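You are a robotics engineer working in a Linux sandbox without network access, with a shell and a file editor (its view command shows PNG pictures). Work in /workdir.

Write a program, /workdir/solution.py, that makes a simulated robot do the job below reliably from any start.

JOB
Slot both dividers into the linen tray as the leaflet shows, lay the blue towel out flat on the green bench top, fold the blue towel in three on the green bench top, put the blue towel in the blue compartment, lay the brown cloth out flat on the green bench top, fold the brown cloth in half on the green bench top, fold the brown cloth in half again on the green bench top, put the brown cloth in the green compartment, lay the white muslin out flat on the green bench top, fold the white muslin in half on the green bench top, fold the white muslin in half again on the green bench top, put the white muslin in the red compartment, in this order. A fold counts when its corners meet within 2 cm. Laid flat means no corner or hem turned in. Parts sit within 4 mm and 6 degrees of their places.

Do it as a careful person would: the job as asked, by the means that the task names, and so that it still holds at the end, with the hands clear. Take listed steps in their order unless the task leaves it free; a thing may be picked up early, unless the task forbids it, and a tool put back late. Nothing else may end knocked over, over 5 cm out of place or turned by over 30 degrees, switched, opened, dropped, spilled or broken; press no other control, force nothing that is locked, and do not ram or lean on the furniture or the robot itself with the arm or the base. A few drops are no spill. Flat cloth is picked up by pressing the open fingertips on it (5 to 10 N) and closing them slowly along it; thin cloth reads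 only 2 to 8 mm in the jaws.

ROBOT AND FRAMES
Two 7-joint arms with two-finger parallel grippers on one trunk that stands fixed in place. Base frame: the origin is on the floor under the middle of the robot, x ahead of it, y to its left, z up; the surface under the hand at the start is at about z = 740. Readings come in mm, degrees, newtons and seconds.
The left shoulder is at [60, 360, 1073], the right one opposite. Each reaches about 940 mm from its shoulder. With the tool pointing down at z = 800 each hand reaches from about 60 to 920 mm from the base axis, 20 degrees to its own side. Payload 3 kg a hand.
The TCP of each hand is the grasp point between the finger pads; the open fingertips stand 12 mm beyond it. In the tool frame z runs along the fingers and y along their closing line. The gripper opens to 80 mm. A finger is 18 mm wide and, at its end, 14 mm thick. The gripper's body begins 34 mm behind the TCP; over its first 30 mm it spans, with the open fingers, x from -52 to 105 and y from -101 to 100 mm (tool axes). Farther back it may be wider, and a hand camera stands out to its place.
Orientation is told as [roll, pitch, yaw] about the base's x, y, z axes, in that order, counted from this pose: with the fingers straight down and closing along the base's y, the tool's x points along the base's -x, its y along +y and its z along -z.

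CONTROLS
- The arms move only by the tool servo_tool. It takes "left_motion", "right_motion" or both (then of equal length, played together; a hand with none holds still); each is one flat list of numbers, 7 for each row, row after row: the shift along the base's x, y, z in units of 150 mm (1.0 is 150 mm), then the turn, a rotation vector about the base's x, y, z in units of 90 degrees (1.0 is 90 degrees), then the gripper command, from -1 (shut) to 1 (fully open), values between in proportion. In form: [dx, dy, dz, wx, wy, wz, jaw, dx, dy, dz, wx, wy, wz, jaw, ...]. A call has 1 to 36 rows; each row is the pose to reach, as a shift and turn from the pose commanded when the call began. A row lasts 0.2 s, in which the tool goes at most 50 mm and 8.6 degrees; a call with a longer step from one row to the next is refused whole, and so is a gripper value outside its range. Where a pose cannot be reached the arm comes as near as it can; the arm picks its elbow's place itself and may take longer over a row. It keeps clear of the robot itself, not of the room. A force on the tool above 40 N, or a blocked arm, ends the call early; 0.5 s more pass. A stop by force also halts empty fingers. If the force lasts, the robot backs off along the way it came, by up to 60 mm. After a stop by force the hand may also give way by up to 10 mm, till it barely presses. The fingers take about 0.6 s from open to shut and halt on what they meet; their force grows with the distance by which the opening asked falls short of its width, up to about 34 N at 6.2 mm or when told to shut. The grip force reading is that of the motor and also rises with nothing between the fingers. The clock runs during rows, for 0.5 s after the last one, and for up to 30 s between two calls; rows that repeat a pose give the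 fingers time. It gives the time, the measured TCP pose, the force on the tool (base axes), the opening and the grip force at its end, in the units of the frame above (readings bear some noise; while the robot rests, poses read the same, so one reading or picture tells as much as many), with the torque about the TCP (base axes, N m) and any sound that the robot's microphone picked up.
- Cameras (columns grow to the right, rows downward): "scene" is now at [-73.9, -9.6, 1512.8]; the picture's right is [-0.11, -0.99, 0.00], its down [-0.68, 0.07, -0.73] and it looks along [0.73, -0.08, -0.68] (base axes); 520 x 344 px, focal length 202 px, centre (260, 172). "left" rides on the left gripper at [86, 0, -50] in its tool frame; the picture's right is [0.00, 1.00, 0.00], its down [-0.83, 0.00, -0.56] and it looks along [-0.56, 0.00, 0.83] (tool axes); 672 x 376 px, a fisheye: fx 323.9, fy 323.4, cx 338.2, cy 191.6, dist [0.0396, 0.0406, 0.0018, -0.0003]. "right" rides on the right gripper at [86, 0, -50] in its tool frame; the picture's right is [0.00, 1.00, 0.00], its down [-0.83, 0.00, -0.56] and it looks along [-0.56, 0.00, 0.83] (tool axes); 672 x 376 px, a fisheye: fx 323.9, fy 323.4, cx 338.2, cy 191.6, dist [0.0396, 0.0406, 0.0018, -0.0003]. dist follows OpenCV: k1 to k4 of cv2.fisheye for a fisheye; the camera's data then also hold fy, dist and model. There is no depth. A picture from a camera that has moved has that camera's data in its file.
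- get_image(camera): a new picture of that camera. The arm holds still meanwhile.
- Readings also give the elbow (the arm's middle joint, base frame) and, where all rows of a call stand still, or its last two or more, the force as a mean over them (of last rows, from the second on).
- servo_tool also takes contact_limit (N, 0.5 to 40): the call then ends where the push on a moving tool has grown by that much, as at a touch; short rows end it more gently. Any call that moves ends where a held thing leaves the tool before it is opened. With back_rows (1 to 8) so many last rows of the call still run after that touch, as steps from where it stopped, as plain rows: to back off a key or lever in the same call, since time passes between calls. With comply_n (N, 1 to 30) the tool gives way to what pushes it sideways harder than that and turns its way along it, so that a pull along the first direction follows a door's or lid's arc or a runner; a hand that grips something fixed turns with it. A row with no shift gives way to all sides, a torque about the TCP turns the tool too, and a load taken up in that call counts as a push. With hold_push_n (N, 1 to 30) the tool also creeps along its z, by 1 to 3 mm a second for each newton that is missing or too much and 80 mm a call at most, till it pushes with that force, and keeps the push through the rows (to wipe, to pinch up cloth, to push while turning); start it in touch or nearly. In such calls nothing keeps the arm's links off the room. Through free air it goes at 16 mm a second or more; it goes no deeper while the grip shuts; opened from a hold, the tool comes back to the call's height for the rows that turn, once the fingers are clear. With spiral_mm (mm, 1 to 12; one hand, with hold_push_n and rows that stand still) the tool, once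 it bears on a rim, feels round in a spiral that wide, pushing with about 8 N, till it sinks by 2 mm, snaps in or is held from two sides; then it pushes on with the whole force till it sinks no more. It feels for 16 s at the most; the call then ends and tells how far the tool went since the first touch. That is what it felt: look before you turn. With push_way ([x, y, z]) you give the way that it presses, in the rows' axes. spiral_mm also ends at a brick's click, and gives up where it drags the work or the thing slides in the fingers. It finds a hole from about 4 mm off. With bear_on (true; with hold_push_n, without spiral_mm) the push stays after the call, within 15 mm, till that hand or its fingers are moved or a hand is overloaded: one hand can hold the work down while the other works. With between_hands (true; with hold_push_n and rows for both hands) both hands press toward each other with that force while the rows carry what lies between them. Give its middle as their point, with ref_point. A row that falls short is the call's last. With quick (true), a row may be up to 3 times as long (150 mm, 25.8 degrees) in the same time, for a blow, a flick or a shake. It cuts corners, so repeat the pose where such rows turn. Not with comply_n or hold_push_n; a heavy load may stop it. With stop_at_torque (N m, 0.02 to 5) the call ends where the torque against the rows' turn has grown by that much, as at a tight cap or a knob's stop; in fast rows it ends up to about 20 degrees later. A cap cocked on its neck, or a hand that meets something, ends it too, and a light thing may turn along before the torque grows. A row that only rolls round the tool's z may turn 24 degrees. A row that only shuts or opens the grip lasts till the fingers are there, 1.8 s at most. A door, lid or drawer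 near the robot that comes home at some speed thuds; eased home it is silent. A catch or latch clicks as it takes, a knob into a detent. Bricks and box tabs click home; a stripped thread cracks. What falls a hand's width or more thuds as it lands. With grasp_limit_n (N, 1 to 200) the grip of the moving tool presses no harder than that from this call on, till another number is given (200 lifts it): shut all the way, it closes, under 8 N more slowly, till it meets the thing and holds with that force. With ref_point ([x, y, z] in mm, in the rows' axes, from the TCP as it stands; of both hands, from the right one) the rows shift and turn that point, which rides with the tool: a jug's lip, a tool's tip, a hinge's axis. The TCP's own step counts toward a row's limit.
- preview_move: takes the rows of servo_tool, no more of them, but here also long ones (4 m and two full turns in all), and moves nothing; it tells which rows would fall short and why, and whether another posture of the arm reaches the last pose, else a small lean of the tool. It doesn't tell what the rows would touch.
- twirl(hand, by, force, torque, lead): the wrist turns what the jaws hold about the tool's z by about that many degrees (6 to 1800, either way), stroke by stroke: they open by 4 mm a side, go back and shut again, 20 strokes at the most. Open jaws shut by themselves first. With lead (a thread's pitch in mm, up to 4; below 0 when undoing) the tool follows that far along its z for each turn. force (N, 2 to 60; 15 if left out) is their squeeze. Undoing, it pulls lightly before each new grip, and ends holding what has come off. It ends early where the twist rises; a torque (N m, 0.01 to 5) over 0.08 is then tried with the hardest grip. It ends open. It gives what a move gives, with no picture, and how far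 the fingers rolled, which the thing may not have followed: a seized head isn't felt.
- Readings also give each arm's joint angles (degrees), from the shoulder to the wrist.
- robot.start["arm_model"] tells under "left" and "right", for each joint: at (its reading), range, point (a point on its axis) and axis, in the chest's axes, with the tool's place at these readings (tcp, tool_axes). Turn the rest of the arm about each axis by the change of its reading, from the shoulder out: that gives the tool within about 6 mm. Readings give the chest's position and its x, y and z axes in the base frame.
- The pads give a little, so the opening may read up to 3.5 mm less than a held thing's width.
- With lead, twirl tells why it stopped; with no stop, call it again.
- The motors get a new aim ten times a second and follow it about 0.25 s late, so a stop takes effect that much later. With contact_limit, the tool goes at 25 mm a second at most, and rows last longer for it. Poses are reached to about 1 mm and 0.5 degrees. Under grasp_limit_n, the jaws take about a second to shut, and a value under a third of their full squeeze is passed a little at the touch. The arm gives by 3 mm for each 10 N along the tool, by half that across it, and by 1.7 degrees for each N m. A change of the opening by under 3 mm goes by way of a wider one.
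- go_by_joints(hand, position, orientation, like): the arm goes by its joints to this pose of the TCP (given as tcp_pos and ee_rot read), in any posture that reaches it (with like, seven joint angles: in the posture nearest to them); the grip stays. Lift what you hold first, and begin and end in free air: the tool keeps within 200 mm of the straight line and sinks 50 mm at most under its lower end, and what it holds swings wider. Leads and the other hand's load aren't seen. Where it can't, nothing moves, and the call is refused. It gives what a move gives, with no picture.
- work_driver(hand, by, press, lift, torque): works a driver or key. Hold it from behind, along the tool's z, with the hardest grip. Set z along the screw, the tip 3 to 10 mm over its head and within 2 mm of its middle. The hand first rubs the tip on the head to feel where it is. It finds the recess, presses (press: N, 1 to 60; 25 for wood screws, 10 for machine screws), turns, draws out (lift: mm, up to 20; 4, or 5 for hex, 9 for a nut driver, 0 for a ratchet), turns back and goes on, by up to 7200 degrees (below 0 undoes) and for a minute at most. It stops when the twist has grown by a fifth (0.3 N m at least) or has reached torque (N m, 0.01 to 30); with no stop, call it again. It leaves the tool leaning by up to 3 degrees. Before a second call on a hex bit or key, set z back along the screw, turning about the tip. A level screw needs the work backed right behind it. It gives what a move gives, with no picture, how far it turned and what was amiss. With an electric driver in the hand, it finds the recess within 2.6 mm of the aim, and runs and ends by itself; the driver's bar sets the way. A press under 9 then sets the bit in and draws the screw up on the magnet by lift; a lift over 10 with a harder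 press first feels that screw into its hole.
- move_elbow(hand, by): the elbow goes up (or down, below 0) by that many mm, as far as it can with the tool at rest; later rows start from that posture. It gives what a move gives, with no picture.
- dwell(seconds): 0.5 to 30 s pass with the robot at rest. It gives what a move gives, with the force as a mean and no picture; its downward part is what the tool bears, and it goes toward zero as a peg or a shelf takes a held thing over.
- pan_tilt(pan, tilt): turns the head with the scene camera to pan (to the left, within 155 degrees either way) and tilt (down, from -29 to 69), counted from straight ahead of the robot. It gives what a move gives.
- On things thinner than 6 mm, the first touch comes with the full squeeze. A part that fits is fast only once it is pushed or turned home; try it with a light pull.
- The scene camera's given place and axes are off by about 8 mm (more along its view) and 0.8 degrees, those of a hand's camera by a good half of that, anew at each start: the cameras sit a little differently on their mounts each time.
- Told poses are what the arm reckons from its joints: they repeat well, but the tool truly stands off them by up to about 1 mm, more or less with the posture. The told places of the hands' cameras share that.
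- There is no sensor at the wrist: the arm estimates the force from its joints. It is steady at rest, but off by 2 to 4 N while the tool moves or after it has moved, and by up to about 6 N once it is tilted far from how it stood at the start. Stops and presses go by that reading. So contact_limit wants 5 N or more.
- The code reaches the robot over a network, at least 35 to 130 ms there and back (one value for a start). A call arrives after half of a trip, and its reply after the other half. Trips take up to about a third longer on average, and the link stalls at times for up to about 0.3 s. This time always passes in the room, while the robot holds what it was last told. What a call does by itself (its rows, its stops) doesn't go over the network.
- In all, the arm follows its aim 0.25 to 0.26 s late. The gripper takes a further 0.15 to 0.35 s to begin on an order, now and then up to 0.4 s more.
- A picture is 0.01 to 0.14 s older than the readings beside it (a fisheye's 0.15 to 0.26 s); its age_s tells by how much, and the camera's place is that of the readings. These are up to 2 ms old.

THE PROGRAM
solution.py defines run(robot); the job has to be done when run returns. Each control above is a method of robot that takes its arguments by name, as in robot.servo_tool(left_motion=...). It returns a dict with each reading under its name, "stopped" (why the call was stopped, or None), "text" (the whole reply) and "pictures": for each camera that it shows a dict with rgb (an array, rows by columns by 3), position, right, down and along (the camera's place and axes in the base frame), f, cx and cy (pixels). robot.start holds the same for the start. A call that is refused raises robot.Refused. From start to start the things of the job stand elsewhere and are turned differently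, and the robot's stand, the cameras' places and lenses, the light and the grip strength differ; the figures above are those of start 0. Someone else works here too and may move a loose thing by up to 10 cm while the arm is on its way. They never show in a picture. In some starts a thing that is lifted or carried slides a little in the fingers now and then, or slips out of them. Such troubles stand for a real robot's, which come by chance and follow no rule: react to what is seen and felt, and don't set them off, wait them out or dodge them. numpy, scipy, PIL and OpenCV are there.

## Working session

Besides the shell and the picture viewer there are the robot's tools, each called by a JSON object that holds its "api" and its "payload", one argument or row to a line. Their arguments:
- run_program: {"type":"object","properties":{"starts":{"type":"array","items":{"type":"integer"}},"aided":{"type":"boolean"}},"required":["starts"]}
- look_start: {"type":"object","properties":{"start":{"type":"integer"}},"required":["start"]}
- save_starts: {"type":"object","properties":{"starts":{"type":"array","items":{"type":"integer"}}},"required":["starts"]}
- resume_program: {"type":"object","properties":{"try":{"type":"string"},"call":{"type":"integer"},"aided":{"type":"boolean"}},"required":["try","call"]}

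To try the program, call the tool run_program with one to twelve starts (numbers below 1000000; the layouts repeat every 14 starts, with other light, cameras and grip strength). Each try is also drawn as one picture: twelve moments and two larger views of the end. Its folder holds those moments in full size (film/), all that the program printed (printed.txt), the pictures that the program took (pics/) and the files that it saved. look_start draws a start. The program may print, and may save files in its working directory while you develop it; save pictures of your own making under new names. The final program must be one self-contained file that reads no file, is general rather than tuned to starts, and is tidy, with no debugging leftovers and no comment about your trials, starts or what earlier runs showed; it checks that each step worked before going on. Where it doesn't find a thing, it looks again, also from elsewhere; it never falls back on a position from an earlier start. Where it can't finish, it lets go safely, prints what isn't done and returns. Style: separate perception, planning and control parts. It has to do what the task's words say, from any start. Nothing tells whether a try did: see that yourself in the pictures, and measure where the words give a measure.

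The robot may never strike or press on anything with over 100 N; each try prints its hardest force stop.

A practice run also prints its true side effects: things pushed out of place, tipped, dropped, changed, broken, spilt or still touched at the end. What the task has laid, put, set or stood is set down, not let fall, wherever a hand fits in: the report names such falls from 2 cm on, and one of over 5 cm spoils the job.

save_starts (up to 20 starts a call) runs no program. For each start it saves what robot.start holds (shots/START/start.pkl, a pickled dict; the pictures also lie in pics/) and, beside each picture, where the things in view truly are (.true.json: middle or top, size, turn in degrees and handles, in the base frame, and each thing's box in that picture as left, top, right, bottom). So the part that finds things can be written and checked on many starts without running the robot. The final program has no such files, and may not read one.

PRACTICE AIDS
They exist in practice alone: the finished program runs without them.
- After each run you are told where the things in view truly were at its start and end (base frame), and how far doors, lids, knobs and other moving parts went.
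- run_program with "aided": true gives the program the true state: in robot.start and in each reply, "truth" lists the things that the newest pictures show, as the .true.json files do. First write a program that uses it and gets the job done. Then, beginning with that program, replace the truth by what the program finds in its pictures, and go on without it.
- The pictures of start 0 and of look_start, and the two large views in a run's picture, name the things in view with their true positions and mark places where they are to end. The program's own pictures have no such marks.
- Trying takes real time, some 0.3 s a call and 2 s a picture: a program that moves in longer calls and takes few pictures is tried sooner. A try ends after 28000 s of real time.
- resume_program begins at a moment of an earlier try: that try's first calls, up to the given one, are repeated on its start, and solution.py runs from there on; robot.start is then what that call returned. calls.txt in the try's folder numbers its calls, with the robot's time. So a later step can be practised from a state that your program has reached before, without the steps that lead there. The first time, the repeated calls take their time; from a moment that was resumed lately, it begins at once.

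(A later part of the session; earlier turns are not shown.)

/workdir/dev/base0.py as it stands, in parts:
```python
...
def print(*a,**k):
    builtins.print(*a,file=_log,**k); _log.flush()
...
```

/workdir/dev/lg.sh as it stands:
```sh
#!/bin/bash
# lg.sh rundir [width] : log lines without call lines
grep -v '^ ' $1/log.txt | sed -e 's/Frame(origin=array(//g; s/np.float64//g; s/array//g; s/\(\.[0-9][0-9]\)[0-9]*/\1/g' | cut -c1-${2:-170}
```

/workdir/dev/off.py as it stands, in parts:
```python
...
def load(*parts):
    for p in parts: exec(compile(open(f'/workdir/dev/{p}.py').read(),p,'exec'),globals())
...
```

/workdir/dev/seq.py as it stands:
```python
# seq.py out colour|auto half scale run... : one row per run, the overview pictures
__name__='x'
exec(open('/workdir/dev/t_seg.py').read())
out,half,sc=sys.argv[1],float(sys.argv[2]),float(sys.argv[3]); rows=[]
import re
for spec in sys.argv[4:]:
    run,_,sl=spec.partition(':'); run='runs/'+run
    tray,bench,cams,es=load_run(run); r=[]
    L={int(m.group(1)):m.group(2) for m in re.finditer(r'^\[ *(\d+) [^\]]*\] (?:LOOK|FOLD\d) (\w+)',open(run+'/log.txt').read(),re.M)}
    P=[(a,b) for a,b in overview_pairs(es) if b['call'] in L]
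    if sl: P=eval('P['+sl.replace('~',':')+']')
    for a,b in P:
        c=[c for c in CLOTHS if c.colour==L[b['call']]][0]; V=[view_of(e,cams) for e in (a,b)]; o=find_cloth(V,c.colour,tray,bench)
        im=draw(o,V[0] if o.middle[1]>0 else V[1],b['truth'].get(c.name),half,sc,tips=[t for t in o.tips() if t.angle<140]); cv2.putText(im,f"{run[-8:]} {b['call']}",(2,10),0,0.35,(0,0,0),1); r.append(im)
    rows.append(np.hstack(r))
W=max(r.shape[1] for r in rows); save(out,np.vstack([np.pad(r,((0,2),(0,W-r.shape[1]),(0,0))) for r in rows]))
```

```bash
cd /workdir; for i in 3 4 5 9 11; do echo "=== $i"; dev/lg.sh runs/023_start$i 200 | grep 'ACT\|taut\|LOOK [bw][lh]\|SETB\|shove' | sed 's/\[ *\([0-9]*\) *\([0-9]*\)s w *[0-9]*\]/\1/; s/ \[[-0-9. ]*\] yaw.*wavy [0-9]*//; s/, /,/g; s/LOOK [a-z]* area \([0-9.]*\).*/=\1/; s/\] \([-0-9]*\) [lr].*/] \1/' | tr '\n' ' ' | sed 's/ [0-9]* ACT/\nACT/g; s/ [0-9]* =/ =/g; s/ [0-9]* shove/ sh/g; s/ [0-9]* taut/ taut/g'; echo; done; python3 dev/seq.py v/m.png 270 0.42 '023_start1:2~10' '023_start1:10~18' '023_start3:2~10' '023_start3:10~18' '023_start4:2~10' '023_start4:10~18' '023_start5:2~10' '023_start5:10~18' && echo ok
```

```text
=== 3
46 SETBACK the short divider did not find its slots =0.23
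ACT 0.48 ('pair',[None,3],1.0) taut 407 False 589 [4.3,2.3] ([[687,86,1042],[666,155,1123],[634,-130,968],[670,-293,1161]],0.22,1187.0) =0.43
ACT 0.71 ('pair',[0,2],1.0) taut 502 False 589 [2.3,2.3] ([[671,202,1161],[676,5,992],[671,-350,1175],[632,-138,984]],0.17,1181.0) =0.47
ACT 0.61 ('pair',[1,3],1.0) taut 487 False 589 [2.3,8.2] ([[685,24,1009],[670,194,1165],[668,-150,970],[673,-309,1154]],0.21,1180.0) =0.51 sh [90.  0.] 0 =0.51
ACT 0.24 ('drag',2) =0.39
ACT 0.44 ('pair',[None,2],1.0) taut 420 False 589 [4.3,2.7] ([[699,103,1151],[675,76,1045],[670,-305,1179],[667,-156,959]],0.18,1187.0) =0.45
ACT 0.54 ('pair',[1,3],1.0) taut 502 False 589 [2.3,2.3] ([[696,23,1004],[671,194,1176],[639,-160,984],[670,-337,1167]],0.21,1188.0) =0.44 sh [90.  0.] 0 =0.49
ACT 0.45 ('turn',-72) sh [ 7.9 18.9] -72 =0.45
ACT 0.45 ('pair',[1,0],1.0) taut 234 True 589 [3.1,2.0] ([[669,-191,1163],[669,62,1173],[600,32,801],[698,-195,782]],0.08,1179.0) =0.73
ACT 0.3 ('turn',81) sh [-33.3  -4.1] 81 =0.54
ACT 0.22 ('drag',2) =0.31
ACT 0.41 ('pair',[2,None],-1.0) taut 463 False 589 [3.1,3.1] ([[677,-317,1147],[666,-152,1038],[663,186,1166],[681,31,992]],0.15,1181.0) =0.44
ACT 0.45 ('turn',-51) sh [ 75.6 -41.4] -51 =0.39
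ACT 0.31 ('pair',[None,3],1.0) taut 214 False 589 [3.5,2.7] ([[643,-140,788],[687,81,843],[665,64,1170],[668,-189,1165]],0.08,1183.0) =0.54
ACT 0.39 ('pair',[2,None],1.0) taut 361 True 589 [2.7,2.7] ([[649,-260,1061],[685,-126,935],[670,134,1177],[659,-59,1016]],0.14,1189.0) 
=== 4
68 =0.25
ACT 0.36 ('pair',[None,3],1.0) taut 357 True 587 [2.9,2.2] ([[712,115,1169],[701,148,1035],[657,-187,925],[669,-269,1160]],0.15,1195.0) =0.66
ACT 0.48 ('turn',-105) sh [ 33.5 -22.9] -105 =0.54
ACT 0.31 ('pair',[None,2],-1.0) taut 397 False 587 [3.2,2.2] ([[681,152,1157],[674,65,1015],[668,-290,1159],[597,-129,975]],0.17,1189.0) =0.35
ACT 0.42 ('pair',[1,None],1.0) taut 358 True 587 [2.5,2.9] ([[668,94,908],[670,127,1159],[676,-215,1185],[720,-249,951]],0.15,1190.0) =0.73
ACT 0.44 ('turn',-175) sh [9.2 4. ] -175 =0.50
ACT 0.22 ('drag',0) =0.35
ACT 0.3 ('pair',[None,None],-1.0) taut 350 True 587 [3.6,2.9] ([[664,-332,1067],[672,-162,1098],[651,119,1181],[656,-48,1015]],0.14,1186.0) =0.38
ACT 0.56 ('pair',[3,0],1.0) taut 347 False 587 [3.2,2.9] ([[667,-282,1167],[705,-216,1013],[708,111,915],[670,119,1151]],0.12,1176.0) =0.68
ACT 0.52 ('pair',[None,0],-1.0) taut 344 False 587 [2.9,3.2] ([[660,-279,1158],[696,-215,1007],[709,123,941],[668,115,1176]],0.12,1182.0) =0.67
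ACT 0.51 ('pair',[None,1],-1.0) taut 467 False 587 [3.2,2.9] ([[652,-167,962],[669,-323,1168],[720,21,1026],[669,168,1179]],0.22,1180.0) =0.49 sh [90.  0.] 0 =0.49
ACT 0.51 ('pair',[2,0],1.0) taut 495 False 587 [2.9,2.5] ([[670,-337,1163],[652,-116,1025],[670,183,1180],[673,8,988]],0.14,1184.0) =0.45 sh [90.  0.] 0 =0.45
ACT 0.45 ('pair',[1,0],1.0) taut 199 False 587 [2.5,2.5] ([[677,-205,1156],[669,49,1161],[665,-16,794],[675,-58,886]],0.09,1192.0) =0.32
ACT 0.22 ('drag',None) =0.31
ACT 0.5 ('pair',[None,0],-1.0) taut 243 True 587 [2.9,2.9] ([[667,-208,1167],[637,29,1112],[619,70,926],[644,-10,1007]],0.13,1177.0) 
=== 5
67 =0.25
ACT 0.37 ('turn',59) sh [-14.5 123.8] 59 =0.26
ACT 0.35 ('pair',[None,None],-1.0) taut 254 True 588 [3.2,3.5] ([[667,106,968],[648,38,1162],[680,-188,1194],[652,-157,935]],0.12,1194.0) =0.68
ACT 0.45 ('pair',[0,None],-1.0) taut 419 False 588 [2.8,3.9] ([[668,156,1161],[644,-51,1011],[692,-248,1187],[669,-161,964]],0.15,1187.0) =0.45 sh [90.  0.] 0 =0.47
ACT 0.61 ('pair',[0,None],-1.0) taut 414 False 588 [2.8,3.7] ([[668,169,1176],[637,-38,1018],[678,-232,1177],[652,-152,977]],0.13,1191.0) =0.45 sh [90.  0.] 0 =0.44
ACT 0.63 ('pair',[0,None],1.0) taut 349 True 588 [3.5,2.5] ([[673,146,1170],[669,93,969],[645,-228,894],[669,-264,1156]],0.11,1183.0) =0.78
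ACT 0.52 ('turn',-96) sh [ 6.4 -8.7] -96 =0.55
ACT 0.41 ('pair',[None,2],1.0) taut 322 False 588 [2.1,2.5] ([[695,138,908],[699,76,1148],[675,-252,1153],[656,-250,925]],0.09,1176.0) =0.92
ACT 0.52 ('turn',179) sh [  1.6 -17.3] 179 =0.58
ACT 0.55 ('pair',[3,2],1.0) taut 234 True 588 [2.3,2.5] ([[673,81,794],[613,-178,799],[670,-206,1180],[669,56,1168]],0.08,1180.0) =0.81
ACT 0.31 ('pair',[None,2],-1.0) taut 245 True 588 [3.0,4.6] ([[657,92,832],[629,-173,829],[667,-191,1172],[669,40,1170]],0.07,1192.0) =0.88 sh [23.3  0. ] 0 =0.91 sh [9.3 0. ] 0 =0.93 sh [-0.7  0. ] 0 =0.93
ACT 0.23 ('pair',[None,2],-1.0) taut 246 True 588 [2.8,2.3] ([[676,100,806],[645,-164,811],[668,-206,1169],[662,35,1174]],0.08,1185.0) =0.89 sh [23.3  0. ] 0 =0.88
ACT 0.39 ('pair',[None,2],-1.0) taut 222 False 588 [2.8,2.3] ([[680,100,789],[637,-162,795],[669,-199,1170],[669,52,1182]],0.06,1182.0) =0.63
ACT 0.51 ('turn',-179) sh [ -1.5 -15.6] -179 
=== 9
28 SETBACK the long divider did not find its slots 47 SETBACK the long divider did not find its slots 66 SETBACK the long divider did not find its slots 88 SETBACK the long divider does not sit in its slots 97 SETBACK the long divider is no longer where it was =0.28 =0.36
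ACT 0.23 ('drag',2) =0.30
ACT 0.63 ('pair',[2,3],-1.0) taut 204 False 588 [2.3,2.5] ([[682,-127,790],[669,-109,1021],[657,125,1021],[669,-122,1031]],0.13,1049.0) =0.51
ACT 0.56 ('pair',[2,3],-1.0) taut 216 True 588 [2.3,2.3] ([[695,-128,789],[668,-106,1022],[657,134,1026],[669,-122,1030]],0.1,1049.0) =0.51
ACT 0.53 ('turn',-88) sh [51.7 32.8] -88 =0.51
ACT 0.61 ('pair',[3,0],-1.0) taut 213 True 588 [2.3,1.9] ([[651,-130,1028],[669,108,1021],[669,146,806],[668,125,1020]],0.12,1042.0) =0.50
ACT 0.23 ('drag',0) =0.27
ACT 0.57 ('pair',[None,0],-1.0) taut 260 False 588 [2.3,2.7] ([[661,-170,1027],[644,73,1017],[679,185,964],[642,87,978]],0.18,1045.0) =0.23
ACT 0.31 ('pair',[2,0],1.0) taut 329 False 588 [2.7,2.5] ([[674,-200,1030],[676,17,921],[678,204,1044],[691,17,907]],0.12,1051.0) =0.31
ACT 0.54 ('pair',[3,0],1.0) taut 211 True 588 [2.1,2.3] ([[671,-141,1027],[668,113,1032],[675,116,800],[668,120,1045]],0.11,1045.0) =0.33
ACT 0.24 ('drag',0) =0.23
ACT 0.46 ('pair',[2,3],1.0) taut 185 False 588 [2.5,1.9] ([[659,-151,849],[617,-72,995],[687,107,1019],[670,-107,1032]],0.16,1048.0) 
=== 11
51 =0.33 =0.39
ACT 0.24 ('drag',3) =0.60
ACT 0.43 ('pair',[None,None],-1.0) taut 291 False 587 [2.3,2.0] ([[657,-3,838],[659,-239,908],[706,-163,1040],[669,75,1038]],0.14,1066.0) =0.64
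ACT 0.37 ('turn',110) sh [61.   8.7] 110 =0.64
ACT 0.31 ('pair',[0,2],-1.0) taut 372 False 587 [2.0,2.0] ([[670,132,1025],[656,-73,900],[670,-276,1034],[650,-78,899]],0.16,1040.0) =0.43 sh [90.  0.] 0 =0.44
ACT 0.45 ('pair',[0,1],1.0) taut 207 False 587 [2.7,2.7] ([[655,56,1019],[670,-178,1021],[642,-209,810],[669,-173,1022]],0.12,1044.0) =0.33
ACT 0.45 ('pair',[0,None],-1.0) taut 225 True 587 [3.1,2.0] ([[663,88,1036],[691,-145,1048],[660,-205,836],[680,-150,1039]],0.13,1061.0) =0.31
ACT 0.23 ('drag',0) =0.30
ACT 0.3 ('pair',[0,2],1.0) taut 360 False 587 [2.0,6.2] ([[672,148,1029],[666,-80,917],[675,-283,1016],[650,-69,916]],0.13,1037.0) =0.41
ACT 0.44 ('pair',[0,None],1.0) taut 179 False 587 [2.7,2.3] ([[672,62,1029],[684,-183,1030],[661,-179,787],[667,-173,1014]],0.09,1047.0) =0.33
ACT 0.61 ('pair',[0,None],-1.0) taut 196 False 587 [3.1,2.7] ([[663,66,1044],[670,-163,1032],[691,-226,838],[671,-145,1028]],0.13,1055.0) =0.32
ACT 0.21 ('drag',2) =0.29
ACT 0.39 ('pair',[None,2],-1.0) taut 277 False 587 [2.7,2.7] ([[663,136,950],[654,-24,969],[663,-246,1021],[646,-15,981]],0.14,1050.0) =0.27
ACT 0.47 ('pair',[None,2],1.0) taut 191 False 587 [2.7,2.3] ([[673,123,884],[670,32,1008],[675,-203,1024],[665,35,1000]],0.14,1041.0) =0.22
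ACT 0.37 ('pair',[None,2],1.0) taut 298 False 587 [3.5,2.7] ([[657,130,965],[630,-32,991],[675,-257,1024],[637,-26,1032]],0.15,1040.0) =0.20
ACT 0.22 ('drag',2) 
ok
```

View /workdir/v/m.png

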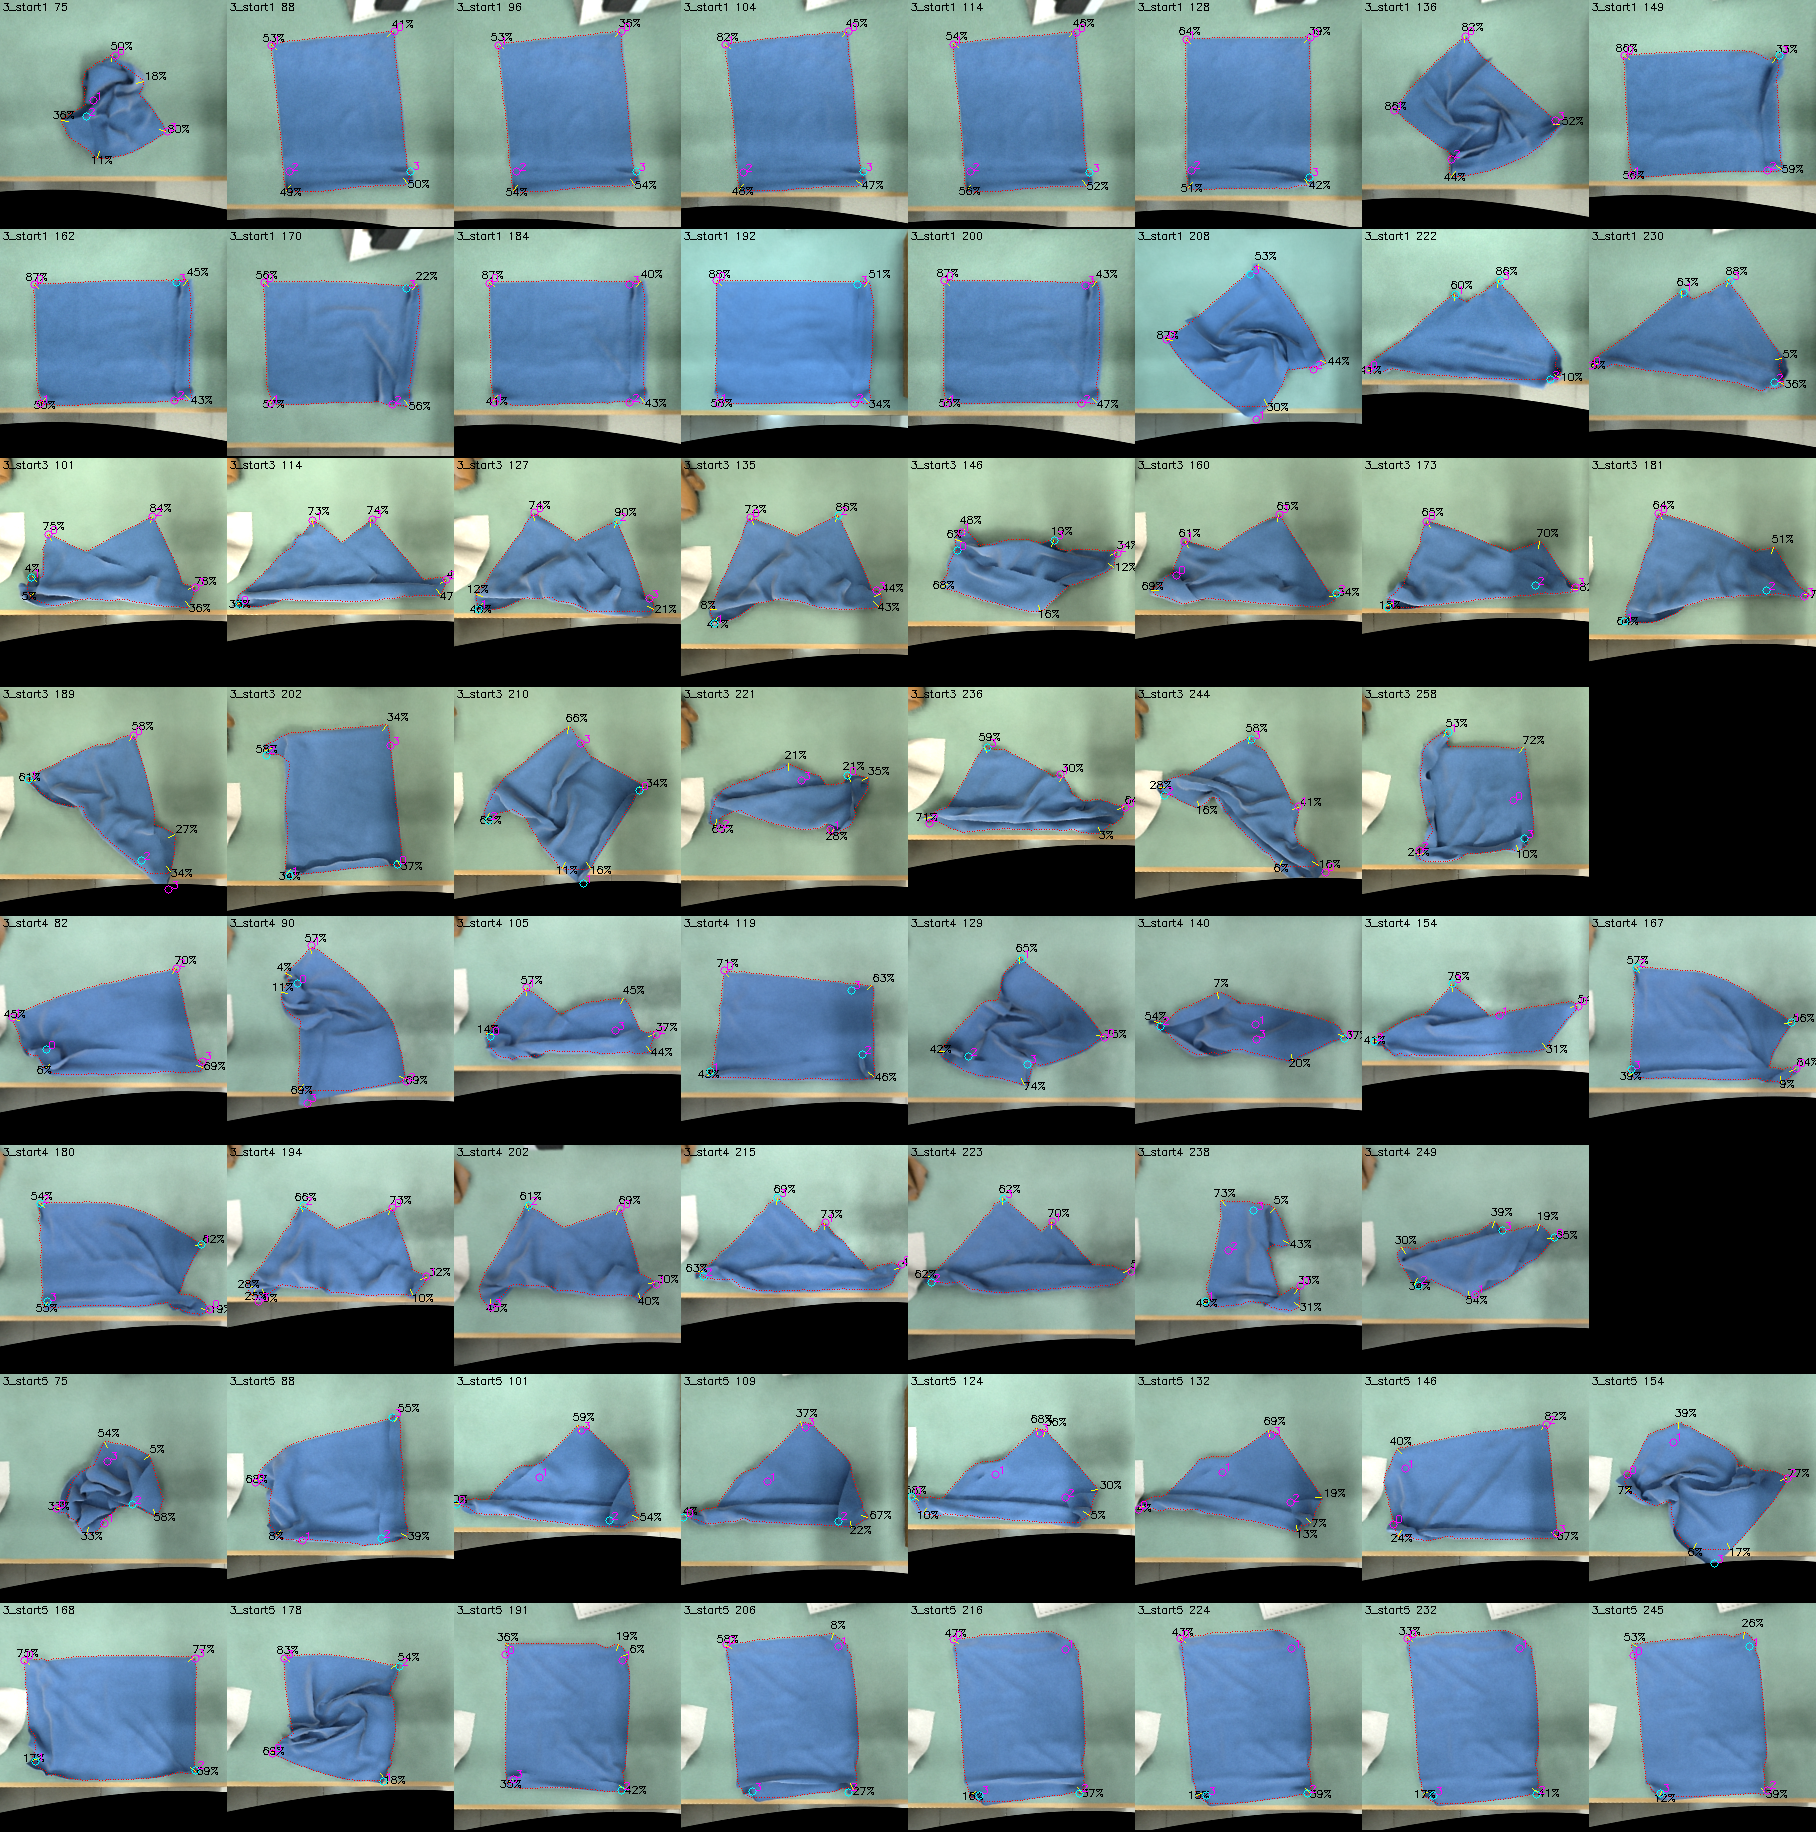

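```bash
cd /workdir
grep -h -B3 'STOP\|fell short' runs/015_start*/log.txt | grep -v 'contact\|touch' | grep -A0 -B2 'STOP' | cut -c1-330 | head -40; cat dev/e_g.py | head -120
```

```text
   .  61  129.2 9 {'quick': True} l[ 568.9  540.3 1134.5][ 0. 16.  0.] F[-0. -1.  1.] w80.1 g0 r[ 765.1 -242.2  823. ][  0.  -0. 177.] F[ 0.  0. -2.] w41.6 g0 
   .  63  134.0 1  r[ 764.9 -241.6  772.6][  0.   0. 177.] F[ 1. -2.  2.] w9.6 g45 
   .  64  136.0 9  r[ 750.7 -392.3  836.6][  0.  -2. 178.] F[-1. -3. -0.] w0.0 g35 STOP stopped in row 8 (right hand): the held thing left the tool; the commanded pose is now the measured one
--
[131   224s w  857] LOOK blue area 0.99 box [ 704. -103.] -90 [415.3 297.3] ([[846, 105, 741], [559, 99, 741], [562, -310, 743], [850, -305, 741]], 0.97, 752.0)
[131   224s w  857] edge [3.5 0. ] 0
   . 132  228.5 11 {'quick': True} l[603.2  -2.1 950.4][0. 5. 0.] F[-1.  1. -1.] w54.0 g0 r[ 803.8 -102.4  954.3][ -7.   6. 127.] F[ 2. -1.  0.] w54.0 g0 STOP stopped in row 10 (left hand): the arm was blocked (arm near the other arm); the commanded pose is now the mea
--
[167   330s w 1124] LOOK blue area 0.98 box [ 702.7 -112. ] -89 [407.4 297.7] ([[843, 99, 741], [561, 88, 752], [564, -321, 741], [850, -311, 741]], 0.97, 760.0)
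[167   330s w 1124] edge [2.1 0. ] -1
   . 168  333.9 11 {'quick': True} l[596.7 -16.5 942.7][-0.  4.  1.] F[ 0.  0. -1.] w53.8 g0 r[804.3 -99.5 944.5][ -6.   5. 133.] F[-2. -1.  1.] w53.8 g0 STOP stopped in row 11 (left hand): the arm was blocked (arm near the other arm); the commanded pose is now the mea
--
[205   310s w 1305] LOOK brown area 0.97 box [695.5 -70. ] 89 [277.1 276.3] ([[832, 64, 741], [567, 65, 741], [554, -201, 741], [823, -204, 741]], 0.98, 750.0)
[205   310s w 1305] edge [1.8 0. ] 1
   . 206  314.2 11 {'quick': True} l[601.3 -30.7 943.2][ 0.  5. -1.] F[-0.  0. -0.] w54.0 g0 r[ 791.  -122.7  943.3][ -0.   1. 131.] F[-0.  2. -0.] w54.0 g0 STOP stopped in row 11 (left hand): the arm was blocked (arm near the other arm); the commanded pose is now the mea
LAYOUT=[(500.5,125.8),(649.6,164.5),(479.3,75.6),(406.3,58.1),(554.2,154.3),(605.7,121.4),(549.4,37.2),(477.4,80.9),(623.3,107.9),(582.6,138.3),(481.6,61.6),(532.2,137.7),(480.0,70.7),(406.4,56.1)]
def layout(robot): return int(np.argmin([dist(robot.start['left_tcp_pos'][:2],q) for q in LAYOUT]))
X,Y=np.eye(2)
def scene(p,name,tag=''):
    p.eyes.robot.get_image(camera='scene'); log(tag,truth(name))
def middle_y(p): return max(-110.,p.tray.origin[1]+186+270)
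def look(p,cloth,tag='LOOK'):
    V=list(p.eyes.views_from(overview_poses(middle_y(p))).values())
    o=find_cloth(V,cloth.colour,p.tray,p.bench)
    if o is None: log(tag,'none',truth(cloth.name)); return None
    f,s=o.box(); log(tag,cloth.colour,'area %.2f'%(o.area/np.prod(cloth.size)),'box',f.origin,round(f.yaw),s,truth(cloth.name))
    return o
def press(p,grips,push=7,above=4):
    a=p.arms; goals={h:waiting_pose(h) for h in HANDS}
    goals.update({h:g.shifted(up=65) for h,g in grips.items()})
    a.travel(goals,BENCH_Z+130)
    st=a.follow({h:[g.shifted(up=above)] for h,g in grips.items()},GENTLE)
    if st: log('descent',st[:80])
    a.follow({h:[a.pose[h]] for h in grips},settle=2,hold_push_n=push,push_way=[0,0,-1])
def pinch(p,grips,push=7,above=4):
    a=p.arms; press(p,grips,push,above); a.shut(list(grips))
    log('pinch',{h:(a.width(h),a.pose[h].position,round(g.yaw),round(np.linalg.norm(g.lean))) for h,g in grips.items()})
    return all(a.width(h)>0.8 for h in grips)
def release(p,hands,op=40,away=(0,0)):
    a=p.arms
    a.follow({h:[a.pose[h].but(opening=op).at_z(max(a.pose[h].position[2],BENCH_Z+fingertip_depth(a.pose[h])+4))] for h in hands})
    a.go({h:[drawn_into_reach(h,a.pose[h].shifted(away,up=70))] for h in hands})
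def feasible(p,paths):
    a=p.arms; rows=a._rows(paths,(400,60),0)
    r=a.robot.preview_move(**{h+'_motion':a._motion(h,rows[:,i]) for i,h in enumerate(paths)})
    ok='fall short' not in r['text']
    if not ok: log('preview',r['text'][:240].replace('\n',' '))
    return ok
def label(cloth,tip):
    K=truth(cloth.name,'own_corners'); d=np.linalg.norm(K[:,:2]-tip.xy,axis=1); i=int(np.argmin(d))
    return i if d[i]<14 and K[i][2]<765 else None
def spread(p,cloth,grip):
    a=p.arms; y0=middle_y(p); L,W=cloth.size
    if not pinch(p,grip.pinches): release(p,HANDS); return None
    s=level_span((640,y0+40),L+25,90.,Span.of(a.pose).gap-12)
    a.go(together(lifting_path(dict(a.pose),s)),settle=1)
    st=a.follow(together([s.but(gap=np.hypot(L,W)).poses()]),SLOW,contact_limit=6)
    gap=Span.of(a.pose).gap; log('taut',round(s.gap),'->',round(gap),[a.width(h) for h in HANDS],'side',grip.side); gap-=6
    scene(p,cloth.name,'hang')
    short=L>W and abs(gap+36-W)<30; drop=(W if abs(gap+36-L)<30 else L if short else W+20*(L>W))-50
    if short:
        turn=180.; way=Y*grip.side; end=np.array([552+W/2,y0-10+grip.side*(L/2-30)])
        a.go(together([s.but(gap=gap).toward(level_span((end[0],y0),L+25,turn,gap),f).poses() for f in np.linspace(0,1,6)]))
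    else:
        turn=90.; way=X*grip.side; end=np.array([min(600+drop+25,890) if grip.side>0 else 580,y0])
    a.go(together(laying_path(level_span(end,30,turn,gap).upright(),way,drop)),(35,8))
    release(p,HANDS,away=way*15); return way
def edge_pinch(h,xy,u,op,liked=0):
    return best_pinch(pinch_options(h,xy,bearing(u),op),liked) or best_pinch(pinch_options(h,xy,bearing(u),op,play=90),liked)
def axes_of(o,toward):
    f,s=o.box(); k=int(np.argmax([heading(f.yaw+90*i)@toward for i in range(4)])); u=heading(f.yaw+90*k)
    return f.origin,u,left_of(u),s[k%2],s[1-k%2]
def slide(p,xy,u,shift,turn=0.,op=76,push=6,hand=None):
    a=p.arms; h=hand or ('left' if xy[1]+shift[1]/2>0 else 'right')
    far=max((xy,xy+shift),key=lambda q:dist(q,SHOULDER[h][:2]))
    g=edge_pinch(h,far,u,op,-turn/2)
    if g is None: log('slide out of reach'); return
    g=g.shifted(xy-far); press(p,{h:g},push)
    st=a.follow({h:[a.pose[h].shifted(shift).but(yaw=a.pose[h].yaw+turn)]},(10,4),hold_push_n=push,push_way=[0,0,-1])
    if st: log('slide',st[:90])
    a.go({h:[a.pose[h].shifted(up=60)]})
def draw_out(p,o,way,by):
    c,u,v,L,W=axes_of(o,way); slide(p,c+u*(L/2-28),u,u*by)
def turned_in(cloth,o):
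    f,s=o.box(); K=truth(cloth.name,'own_corners'); return np.linalg.norm(np.abs(f.local(K))-s/2,axis=1).max()
def is_flat(cloth,o): return truth(cloth.name,'lies_open')>0.9 and turned_in(cloth,o)<20
def unfold(p,cloth,tries=5):
    o=look(p,cloth); missed=[]
    for k in range(tries):
        try:
            T=[t for t in o.tips() if t.angle<140 and t.xy[0]>548]; lab={t:label(cloth,t) for t in T}
            log('tips',[(t.xy.astype(int).tolist(),lab[t]) for t in T if lab[t] is not None],len(T)); opts=[]
            for l,r in itertools.permutations(T,2):
                i,j=lab[l],lab[r]; n=(i is not None)+(j is not None)
                v=(1.0 if (i-j)%2 else 0.3) if n==2 else 0.2*n+0.1*(140-max(l.angle,r.angle))/50+dist(l.xy,r.xy)/3000
                g=HemGrip.plan({'left':l,'right':r},o.middle)
                if g: opts.append((v-0.05*g.awkwardness-0.3*sum(dist(t.xy,m)<25 for m in missed for t in (l,r)),g,(i,j),(l,r)))
            opts.sort(key=lambda x:-x[0]); way=None
            for v,g,info,tt in opts[:6]:
                if not feasible(p,together([{h:x.shifted(up=120) for h,x in g.pinches.items()},g.pinches])): continue
                log('ACT pair',info,round(v,2)); way=spread(p,cloth,g)
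                missed=[] if way is not None else missed+[t.xy for h,t in zip(HANDS,tt)]
                break
            o=look(p,cloth)
            if way is not None and truth(cloth.name,'lies_open')>0.68 and turned_in(cloth,o)<70:
                draw_out(p,o,-way,55); o=look(p,cloth)
                if not is_flat(cloth,o) or truth(cloth.name,'lies_open')<0.95:
                    side=Y*np.sign(middle_y(p)-o.middle[1]) if way[0] else X; draw_out(p,o,side,40); o=look(p,cloth)
            if is_flat(cloth,o): log('FLAT after',k+1); return o
        except Setback as e:
            log('SETBACK',e); p.arms.let_go(); o=look(p,cloth)
    return o if truth(cloth.name,'lies_open')>0.8 else None
def carry_heap(p,cloth,h,xy,height,z):
    o=look(p,cloth); a=p.arms
    pinch(p,{h:best_pinch(pinch_options(h,o.middle-[15,0],0,60,play=90),0)},above=12); q=a.pose[h].but(opening=0.0)
    f=lambda xy,z: reaching(h,q.but(position=at_height(xy,z),lean=(0,0),yaw=0.0))
    a.go({h:[q.shifted(up=60),f(q.xy,height),f(xy+[-40,0],height),f(xy,z)]}); release(p,[h],60)
def edge_x(p,y): return p.bench.world([-BENCH_RIM,p.bench.local([540,y])[1]])[0]
def to_near_edge(p,cloth,o,inset,tag='LOOK',tol=5,op=76):
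    for _ in range(3):
        c,u,v,L,W=axes_of(o,-X); m=c+u*L/2; turn=wrap(p.bench.yaw+180-bearing(u)); goal=np.array([edge_x(p,m[1])+inset,m[1]])
        log('edge',m-goal,round(turn))
        if abs(m[0]-goal[0])<tol and abs(turn)<4+tol/5: break
        k=max(28,14-inset); slide(p,m-u*k,u,goal+k*X-(m-u*k),turn,op); o=look(p,cloth,tag)
    return o
def near_far(c,u,v,L,at,op,ins=18):
    """u points away from the robot; the right hand is the far one"""
    return {'left':edge_pinch('left',c-u*(L/2-ins)+v*at,u,op,0),'right':edge_pinch('right',c+u*(L/2-ins)+v*at,u,op,180)}
def ridge(p,name,G,way,drop,shift,lean=20,z=28,push=7,stretch=0):
    a=p.arms; H=list(G)
    if not pinch(p,G,push=push): log('MISSED')
    out={h:(unit(G[h].xy-np.mean([g.xy for g in G.values()],0))*stretch if len(H)>1 else 0) for h in H}
    E={h:a.pose[h].shifted(shift+out[h]).at_z(BENCH_Z+z).but(lean=np.array(G[h].lean)-way*lean,opening=0.0) for h in H}
    S=laying_path(E,way,drop); up={h:reaching(h,a.pose[h].shifted(out[h]).at_z(S[0][h].position[2])) for h in H}
    a.go(together([up]),GENTLE); scene(p,name,'up')
```

```bash
cd /workdir; cat dev/e_h.py | head -80; cat dev/mkcal.py; python3 - <<'E'
import pickle,glob
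f=sorted(glob.glob('shots/*/start.pkl'))[0]; s=pickle.load(open(f,'rb'))
print(f,s['arm_model']['right']); print(s['right_elbow'],s['right_joint angles'] if 'right_joint angles' in s else list(s))
E
```

```text
def cams(p,name,tag,hands=HANDS):
    for h in hands: p.eyes.view(h)
    scene(p,name,tag)
def true_box(cloth):
    m,s,t=cv2.minAreaRect(truth(cloth.name,'own_corners')[:,:2].astype(np.float32)); return np.array(m)
def ridge(p,name,G,way,drop,shift,lean=20,z=28,push=7,stretch=0,extra=30):
    a=p.arms; H=list(G)
    if not pinch(p,G,push=push): log('MISSED')
    out={h:(unit(G[h].xy-np.mean([g.xy for g in G.values()],0))*stretch if len(H)>1 else 0*X) for h in H}
    E={h:a.pose[h].shifted(shift+out[h]).at_z(BENCH_Z+z).but(lean=np.array(G[h].lean),opening=0.0) for h in H}
    S=laying_path(E,way,drop,extra,lean); up={h:reaching(h,a.pose[h].shifted(out[h]).at_z(S[0][h].position[2])) for h in H}
    a.go(together([up]),GENTLE); cams(p,name,'up')
    a.go(together(S),GENTLE); cams(p,name,'down'); release(p,H,30,way*10)
def sides(c,u,v,W,at,op,ins=18):
    return {h:edge_pinch(h,c+u*at+SIDE[h]*v*(W/2-ins),v,op,-90*SIDE[h]) for h in HANDS}

def close_sides(c,u,v,W,at,op,ins=12,lean=20):
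    G=sides(c,u,v,W,at,op,ins+4.4); G={h:g.but(lean=-SIDE[h]*v*lean) for h,g in G.items()}
    return {h:g.at_z(BENCH_Z+fingertip_depth(g)) for h,g in G.items()}
def stow_centre(p,cloth,o,axis,op=76):
    a=p.arms; name=cloth.name; c,u,v,L,W=axes_of(o,axis); G=edge_pinch('right',c+u*13,v,op,60)
    pinch(p,{'right':G},push=9,above=12); q=a.pose['right']
    a.go({'right':[q.shifted(up=110)]},GENTLE); cams(p,name,'lifted',['right'])
    t=p.tray.world(cloth.place)+q.xy-c; e=reaching('right',q.but(position=at_height(t,TRAY_FLOOR_Z+20),lean=(0,0)))
    a.go({'right':[reaching('right',e.at_z(870))]},(40,8)); a.go({'right':[e]},SLOW); cams(p,name,'in',['right']); release(p,['right'],60)
    p.view_from(pose_above(p.tray.world((0,cloth.place[1]*0.6)),300,DIVIDERS[0])); log('STOWED',truth(cloth.name),p.tray.world(cloth.place))

def pitched(h,pos,pitch,inward,op,yaw0=0.):
    """fingers pointing `pitch` ahead of straight down, closing in that plane, toed in"""
    ax=rotation([0,0,yaw0])@rotation([0,-pitch,0])@Pose(np.zeros(3),-90.*SIDE[h],-SIDE[h]*Y*inward).axes
    return Pose.from_axes(pos,ax,-90.*SIDE[h],op)
def overhang(p,cloth,o,y,out=23,tag='FOLD0'):
    out+=BACK[0]-12; c,u,v,L,W=axes_of(o,X); m=c-u*L/2; goal=np.array([edge_x(p,y)-out,y]); k=out+16
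    slide(p,m+u*k,u,goal+(k-2)*X-(m+u*k),wrap(p.bench.yaw-bearing(u)),hand='right')
    o=look(p,cloth,tag); c,u,v,_,W=axes_of(o,X); return c,u,v,L,W,c[0]+_/2
BACK=[]
def feel_edge(p,y):
    a=p.arms; h='left'; P=lambda dx,z,k=90:pitched(h,np.array([edge_x(p,y)+dx,y,z]),k,0,0.,p.bench.yaw)
    a.travel({'right':waiting_pose('right'),h:P(-60,890,70)}); a.go({h:[P(-60,760),P(-50,727),P(-30,727)]},settle=2)
    st=a.follow({h:[P(-5,727)]},CREEP,contact_limit=7); log('felt',a.pose[h].position,edge_x(p,y),st); BACK.append(edge_x(p,y)-a.pose[h].position[0])
    a.go({h:[P(-50,727),P(-60,760),P(-60,890,70)]})
def clamp(p,name,ys,inward=0.,z=741.5):
    a=p.arms; back=BACK[0]+6+inward*0.13
    P=lambda h,dx,dz,pitch=90:pitched(h,np.array([edge_x(p,ys[h])-back+dx,ys[h],z+dz]),pitch,inward,70.,p.bench.yaw)
    goals={h:waiting_pose(h) for h in HANDS}; goals.update({h:P(h,-40,150,70).shifted(Y*SIDE[h]*inward*2) for h in ys})
    a.travel(goals); Q={h:[P(h,-42,20),P(h,-38,0),P(h,-14,0)] for h in ys}; feasible(p,Q); a.go(Q)
    st=a.follow({h:[P(h,1.5,0)] for h in ys},SLOW,contact_limit=10)
    a.shut(list(ys)); log('clamp',st and st[:50],{h:(a.width(h),a.pose[h].position-P(h,0,0).position) for h in ys},truth(name))
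    return {h:a.pose[h].position for h in ys}
def turn_over(p,name,S,end_x,inward=0.,recline=12,z=28):
    a=p.arms; P=[]
    def at(h,x,zz,pitch):
        for k in np.arange(pitch,95,2.):
            q=pitched(h,np.array([x,S[h][1],zz]),k,inward,0.,p.bench.yaw)
            if in_reach(h,q,2): break
        return q
    P=[{h:at(h,S[h][0]+1,765,90) for h in S}]
    for f in np.linspace(0,1,13)[2:]:
        P.append({h:at(h,S[h][0]+(end_x-S[h][0])*(1-np.cos(np.pi*f))/2,742+(z-2)*f+0.38*(end_x-S[h][0])*max(np.sin(np.pi*f),0)**0.8,np.interp(f,[0,0.12,0.55,0.85,1],[90,84,15,-recline,-recline])) for h in S})
    feasible(p,together(P[::2])); a.go(together(P),(25,8)); cams(p,name,'down',list(S))
    a.follow({h:[a.pose[h].but(opening=26.)] for h in S})
    a.follow({h:[reaching(h,a.pose[h].shifted(X*8,up=14)),reaching(h,a.pose[h].shifted(X*10,up=70))] for h in S},GENTLE)
def stow_over(p,cloth,S,length,recline=35):
    a=p.arms; name=cloth.name; t=p.tray.world(cloth.place); u=heading(p.tray.yaw); x,y,_=S['right']; h='right'
    Q=lambda xy,z,k:pitched(h,at_height(xy,z),k,0,0.,p.tray.yaw)
    a.go({h:[Q([x,y],765,90),Q([x+25,y],740+length*0.7,75),Q([x+length*0.5,y],800+length,60)]},(25,8)); cams(p,name,'lifted',[h])
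    end=t-u*(length/2-14); D=length-20
    P=[Q(end+u*D*f,z,k) for f,z,k in ((0.95,800+length,55),(0.95,746+length-8,55),(0.75,746+length-32,52),(0.4,746+length*0.5,45),(0,795,recline))]
    feasible(p,{h:P}); a.go({h:P[:1]},(40,8)); a.go({h:P[1:]},GENTLE); cams(p,name,'in',[h])
    a.follow({h:[a.pose[h].but(opening=24.)]}); a.follow({h:[a.pose[h].shifted(-u*8,up=16),a.pose[h].shifted(-u*14,up=90)]},GENTLE)
    p.view_from(pose_above(p.tray.world((0,cloth.place[1]*0.6)),300,DIVIDERS[0])); log('STOWED',truth(cloth.name),p.tray.world(cloth.place))
def stow_top(p,cloth,o,toward,target,floor,op=68,tag='TOP'):
    a=p.arms; name=cloth.name; c,u,v,L,W=axes_of(o,toward); h='right'
    G=edge_pinch(h,c-u*(L/2-29),v,op,90); pinch(p,{h:G},push=9,above=10); q=a.pose[h].but(opening=0.0)
    a.go({h:[q.shifted(u*25,up=60),q.shifted(u*60,up=L+5)]},GENTLE); cams(p,name,'lifted',[h])
    E={h:q.but(position=at_height(target-u*(L/2-29),floor+20))}
    a.go(together(laying_path(E,-u,L-40,extra=20)),GENTLE); cams(p,name,'down',[h]); release(p,[h],50,-u*4)
    return look(p,cloth,tag)
def main(robot):
    p,run=resumed(robot); cloth=CLOTHS[1]; name=cloth.name; scene(p,name)
# mkcal.py : embed calibrations of the newest runs, by layout, for resumed experiments
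import pickle,sys,glob,re
out={}
for run in sys.argv[1:]:
    t,b,c=pickle.load(open(f'/workdir/runs/{run}/cal.pkl','rb'))
    L=lambda d:{k:(v.tolist() if hasattr(v,'tolist') else v) for k,v in d.items()}
    times={int(l.split()[0]):float(l.split()[1]) for l in open(f'/workdir/runs/{run}/calls.txt') if l[0].isdigit()}
    out[run]=(L(t),L(b),{h:L(x) for h,x in c.items()},sorted(set(times.values())))
open('/workdir/dev/e_cal.py','w').write('CAL='+repr(out)+'''
def resumed(robot):
    run=min(CAL,key=lambda r:min(abs(t-robot.start['t']) for t in CAL[r][3])+(0 if HINT is None else 9*(HINT(robot) not in r)))
    t,b,c,_=CAL[run]; p=Workplace(robot)
    A=lambda d:{k:(np.array(v) if isinstance(v,list) else v) for k,v in d.items()}
    p.tray=Frame(**A(t)); p.bench=Frame(**A(b))
    for h in c: p.eyes.cameras[h].__dict__.update(A(c[h]))
    for h in HANDS: p.arms.pose[h]=p.arms.pose[h].but(yaw=wrap(p.arms.pose[h].yaw+60*SIDE[h])-60*SIDE[h])
    __import__("pickle").dump((p.tray.__dict__, p.bench.__dict__, {h: c.__dict__ for h, c in p.eyes.cameras.items()}), open("cal.pkl", "wb"))
    log('RESUMED',run,robot.start['t']); return p,run
HINT=None
''')
shots/0/start.pkl {'at': [3.78, -3.19, 1.54, 133.68, 0.13, 49.54, 5.27], 'range': [[-164.0, 164.0], [-99.0, 99.0], [-164.0, 164.0], [6.0, 174.0], [-164.0, 164.0], [-33.0, 179.0], [-209.0, 119.0]], 'point': [[60.0, -360.0, 0.0], [60.0, -360.0, 0.0], [42.4, -361.2, 315.5], [124.5, -353.5, 320.1], [468.6, -321.7, 133.5], [468.6, -321.7, 133.5], [556.2, -313.7, 26.5]], 'axis': [[0.0, 0.0, 1.0], [-0.066, 0.9978, 0.0], [-0.0555, -0.0037, 0.9985], [-0.0927, 0.9957, -0.0015], [0.7574, 0.0696, -0.6493], [-0.0913, 0.9958, 0.0002], [-0.0005, 0.0001, -1.0]], 'slides': [False, False, False, False, False, False, False], 'tcp': [556.1, -313.7, -73.5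], 'tool_axes': [[-1.0, 0.0005, 0.0005], [0.0005, 1.0, 0.0001], [-0.0005, 0.0001, -1.0]]}
[123.9, -354.0, 1392.8] [3.8, -3.2, 1.5, 133.7, 0.1, 49.5, 5.3]
```

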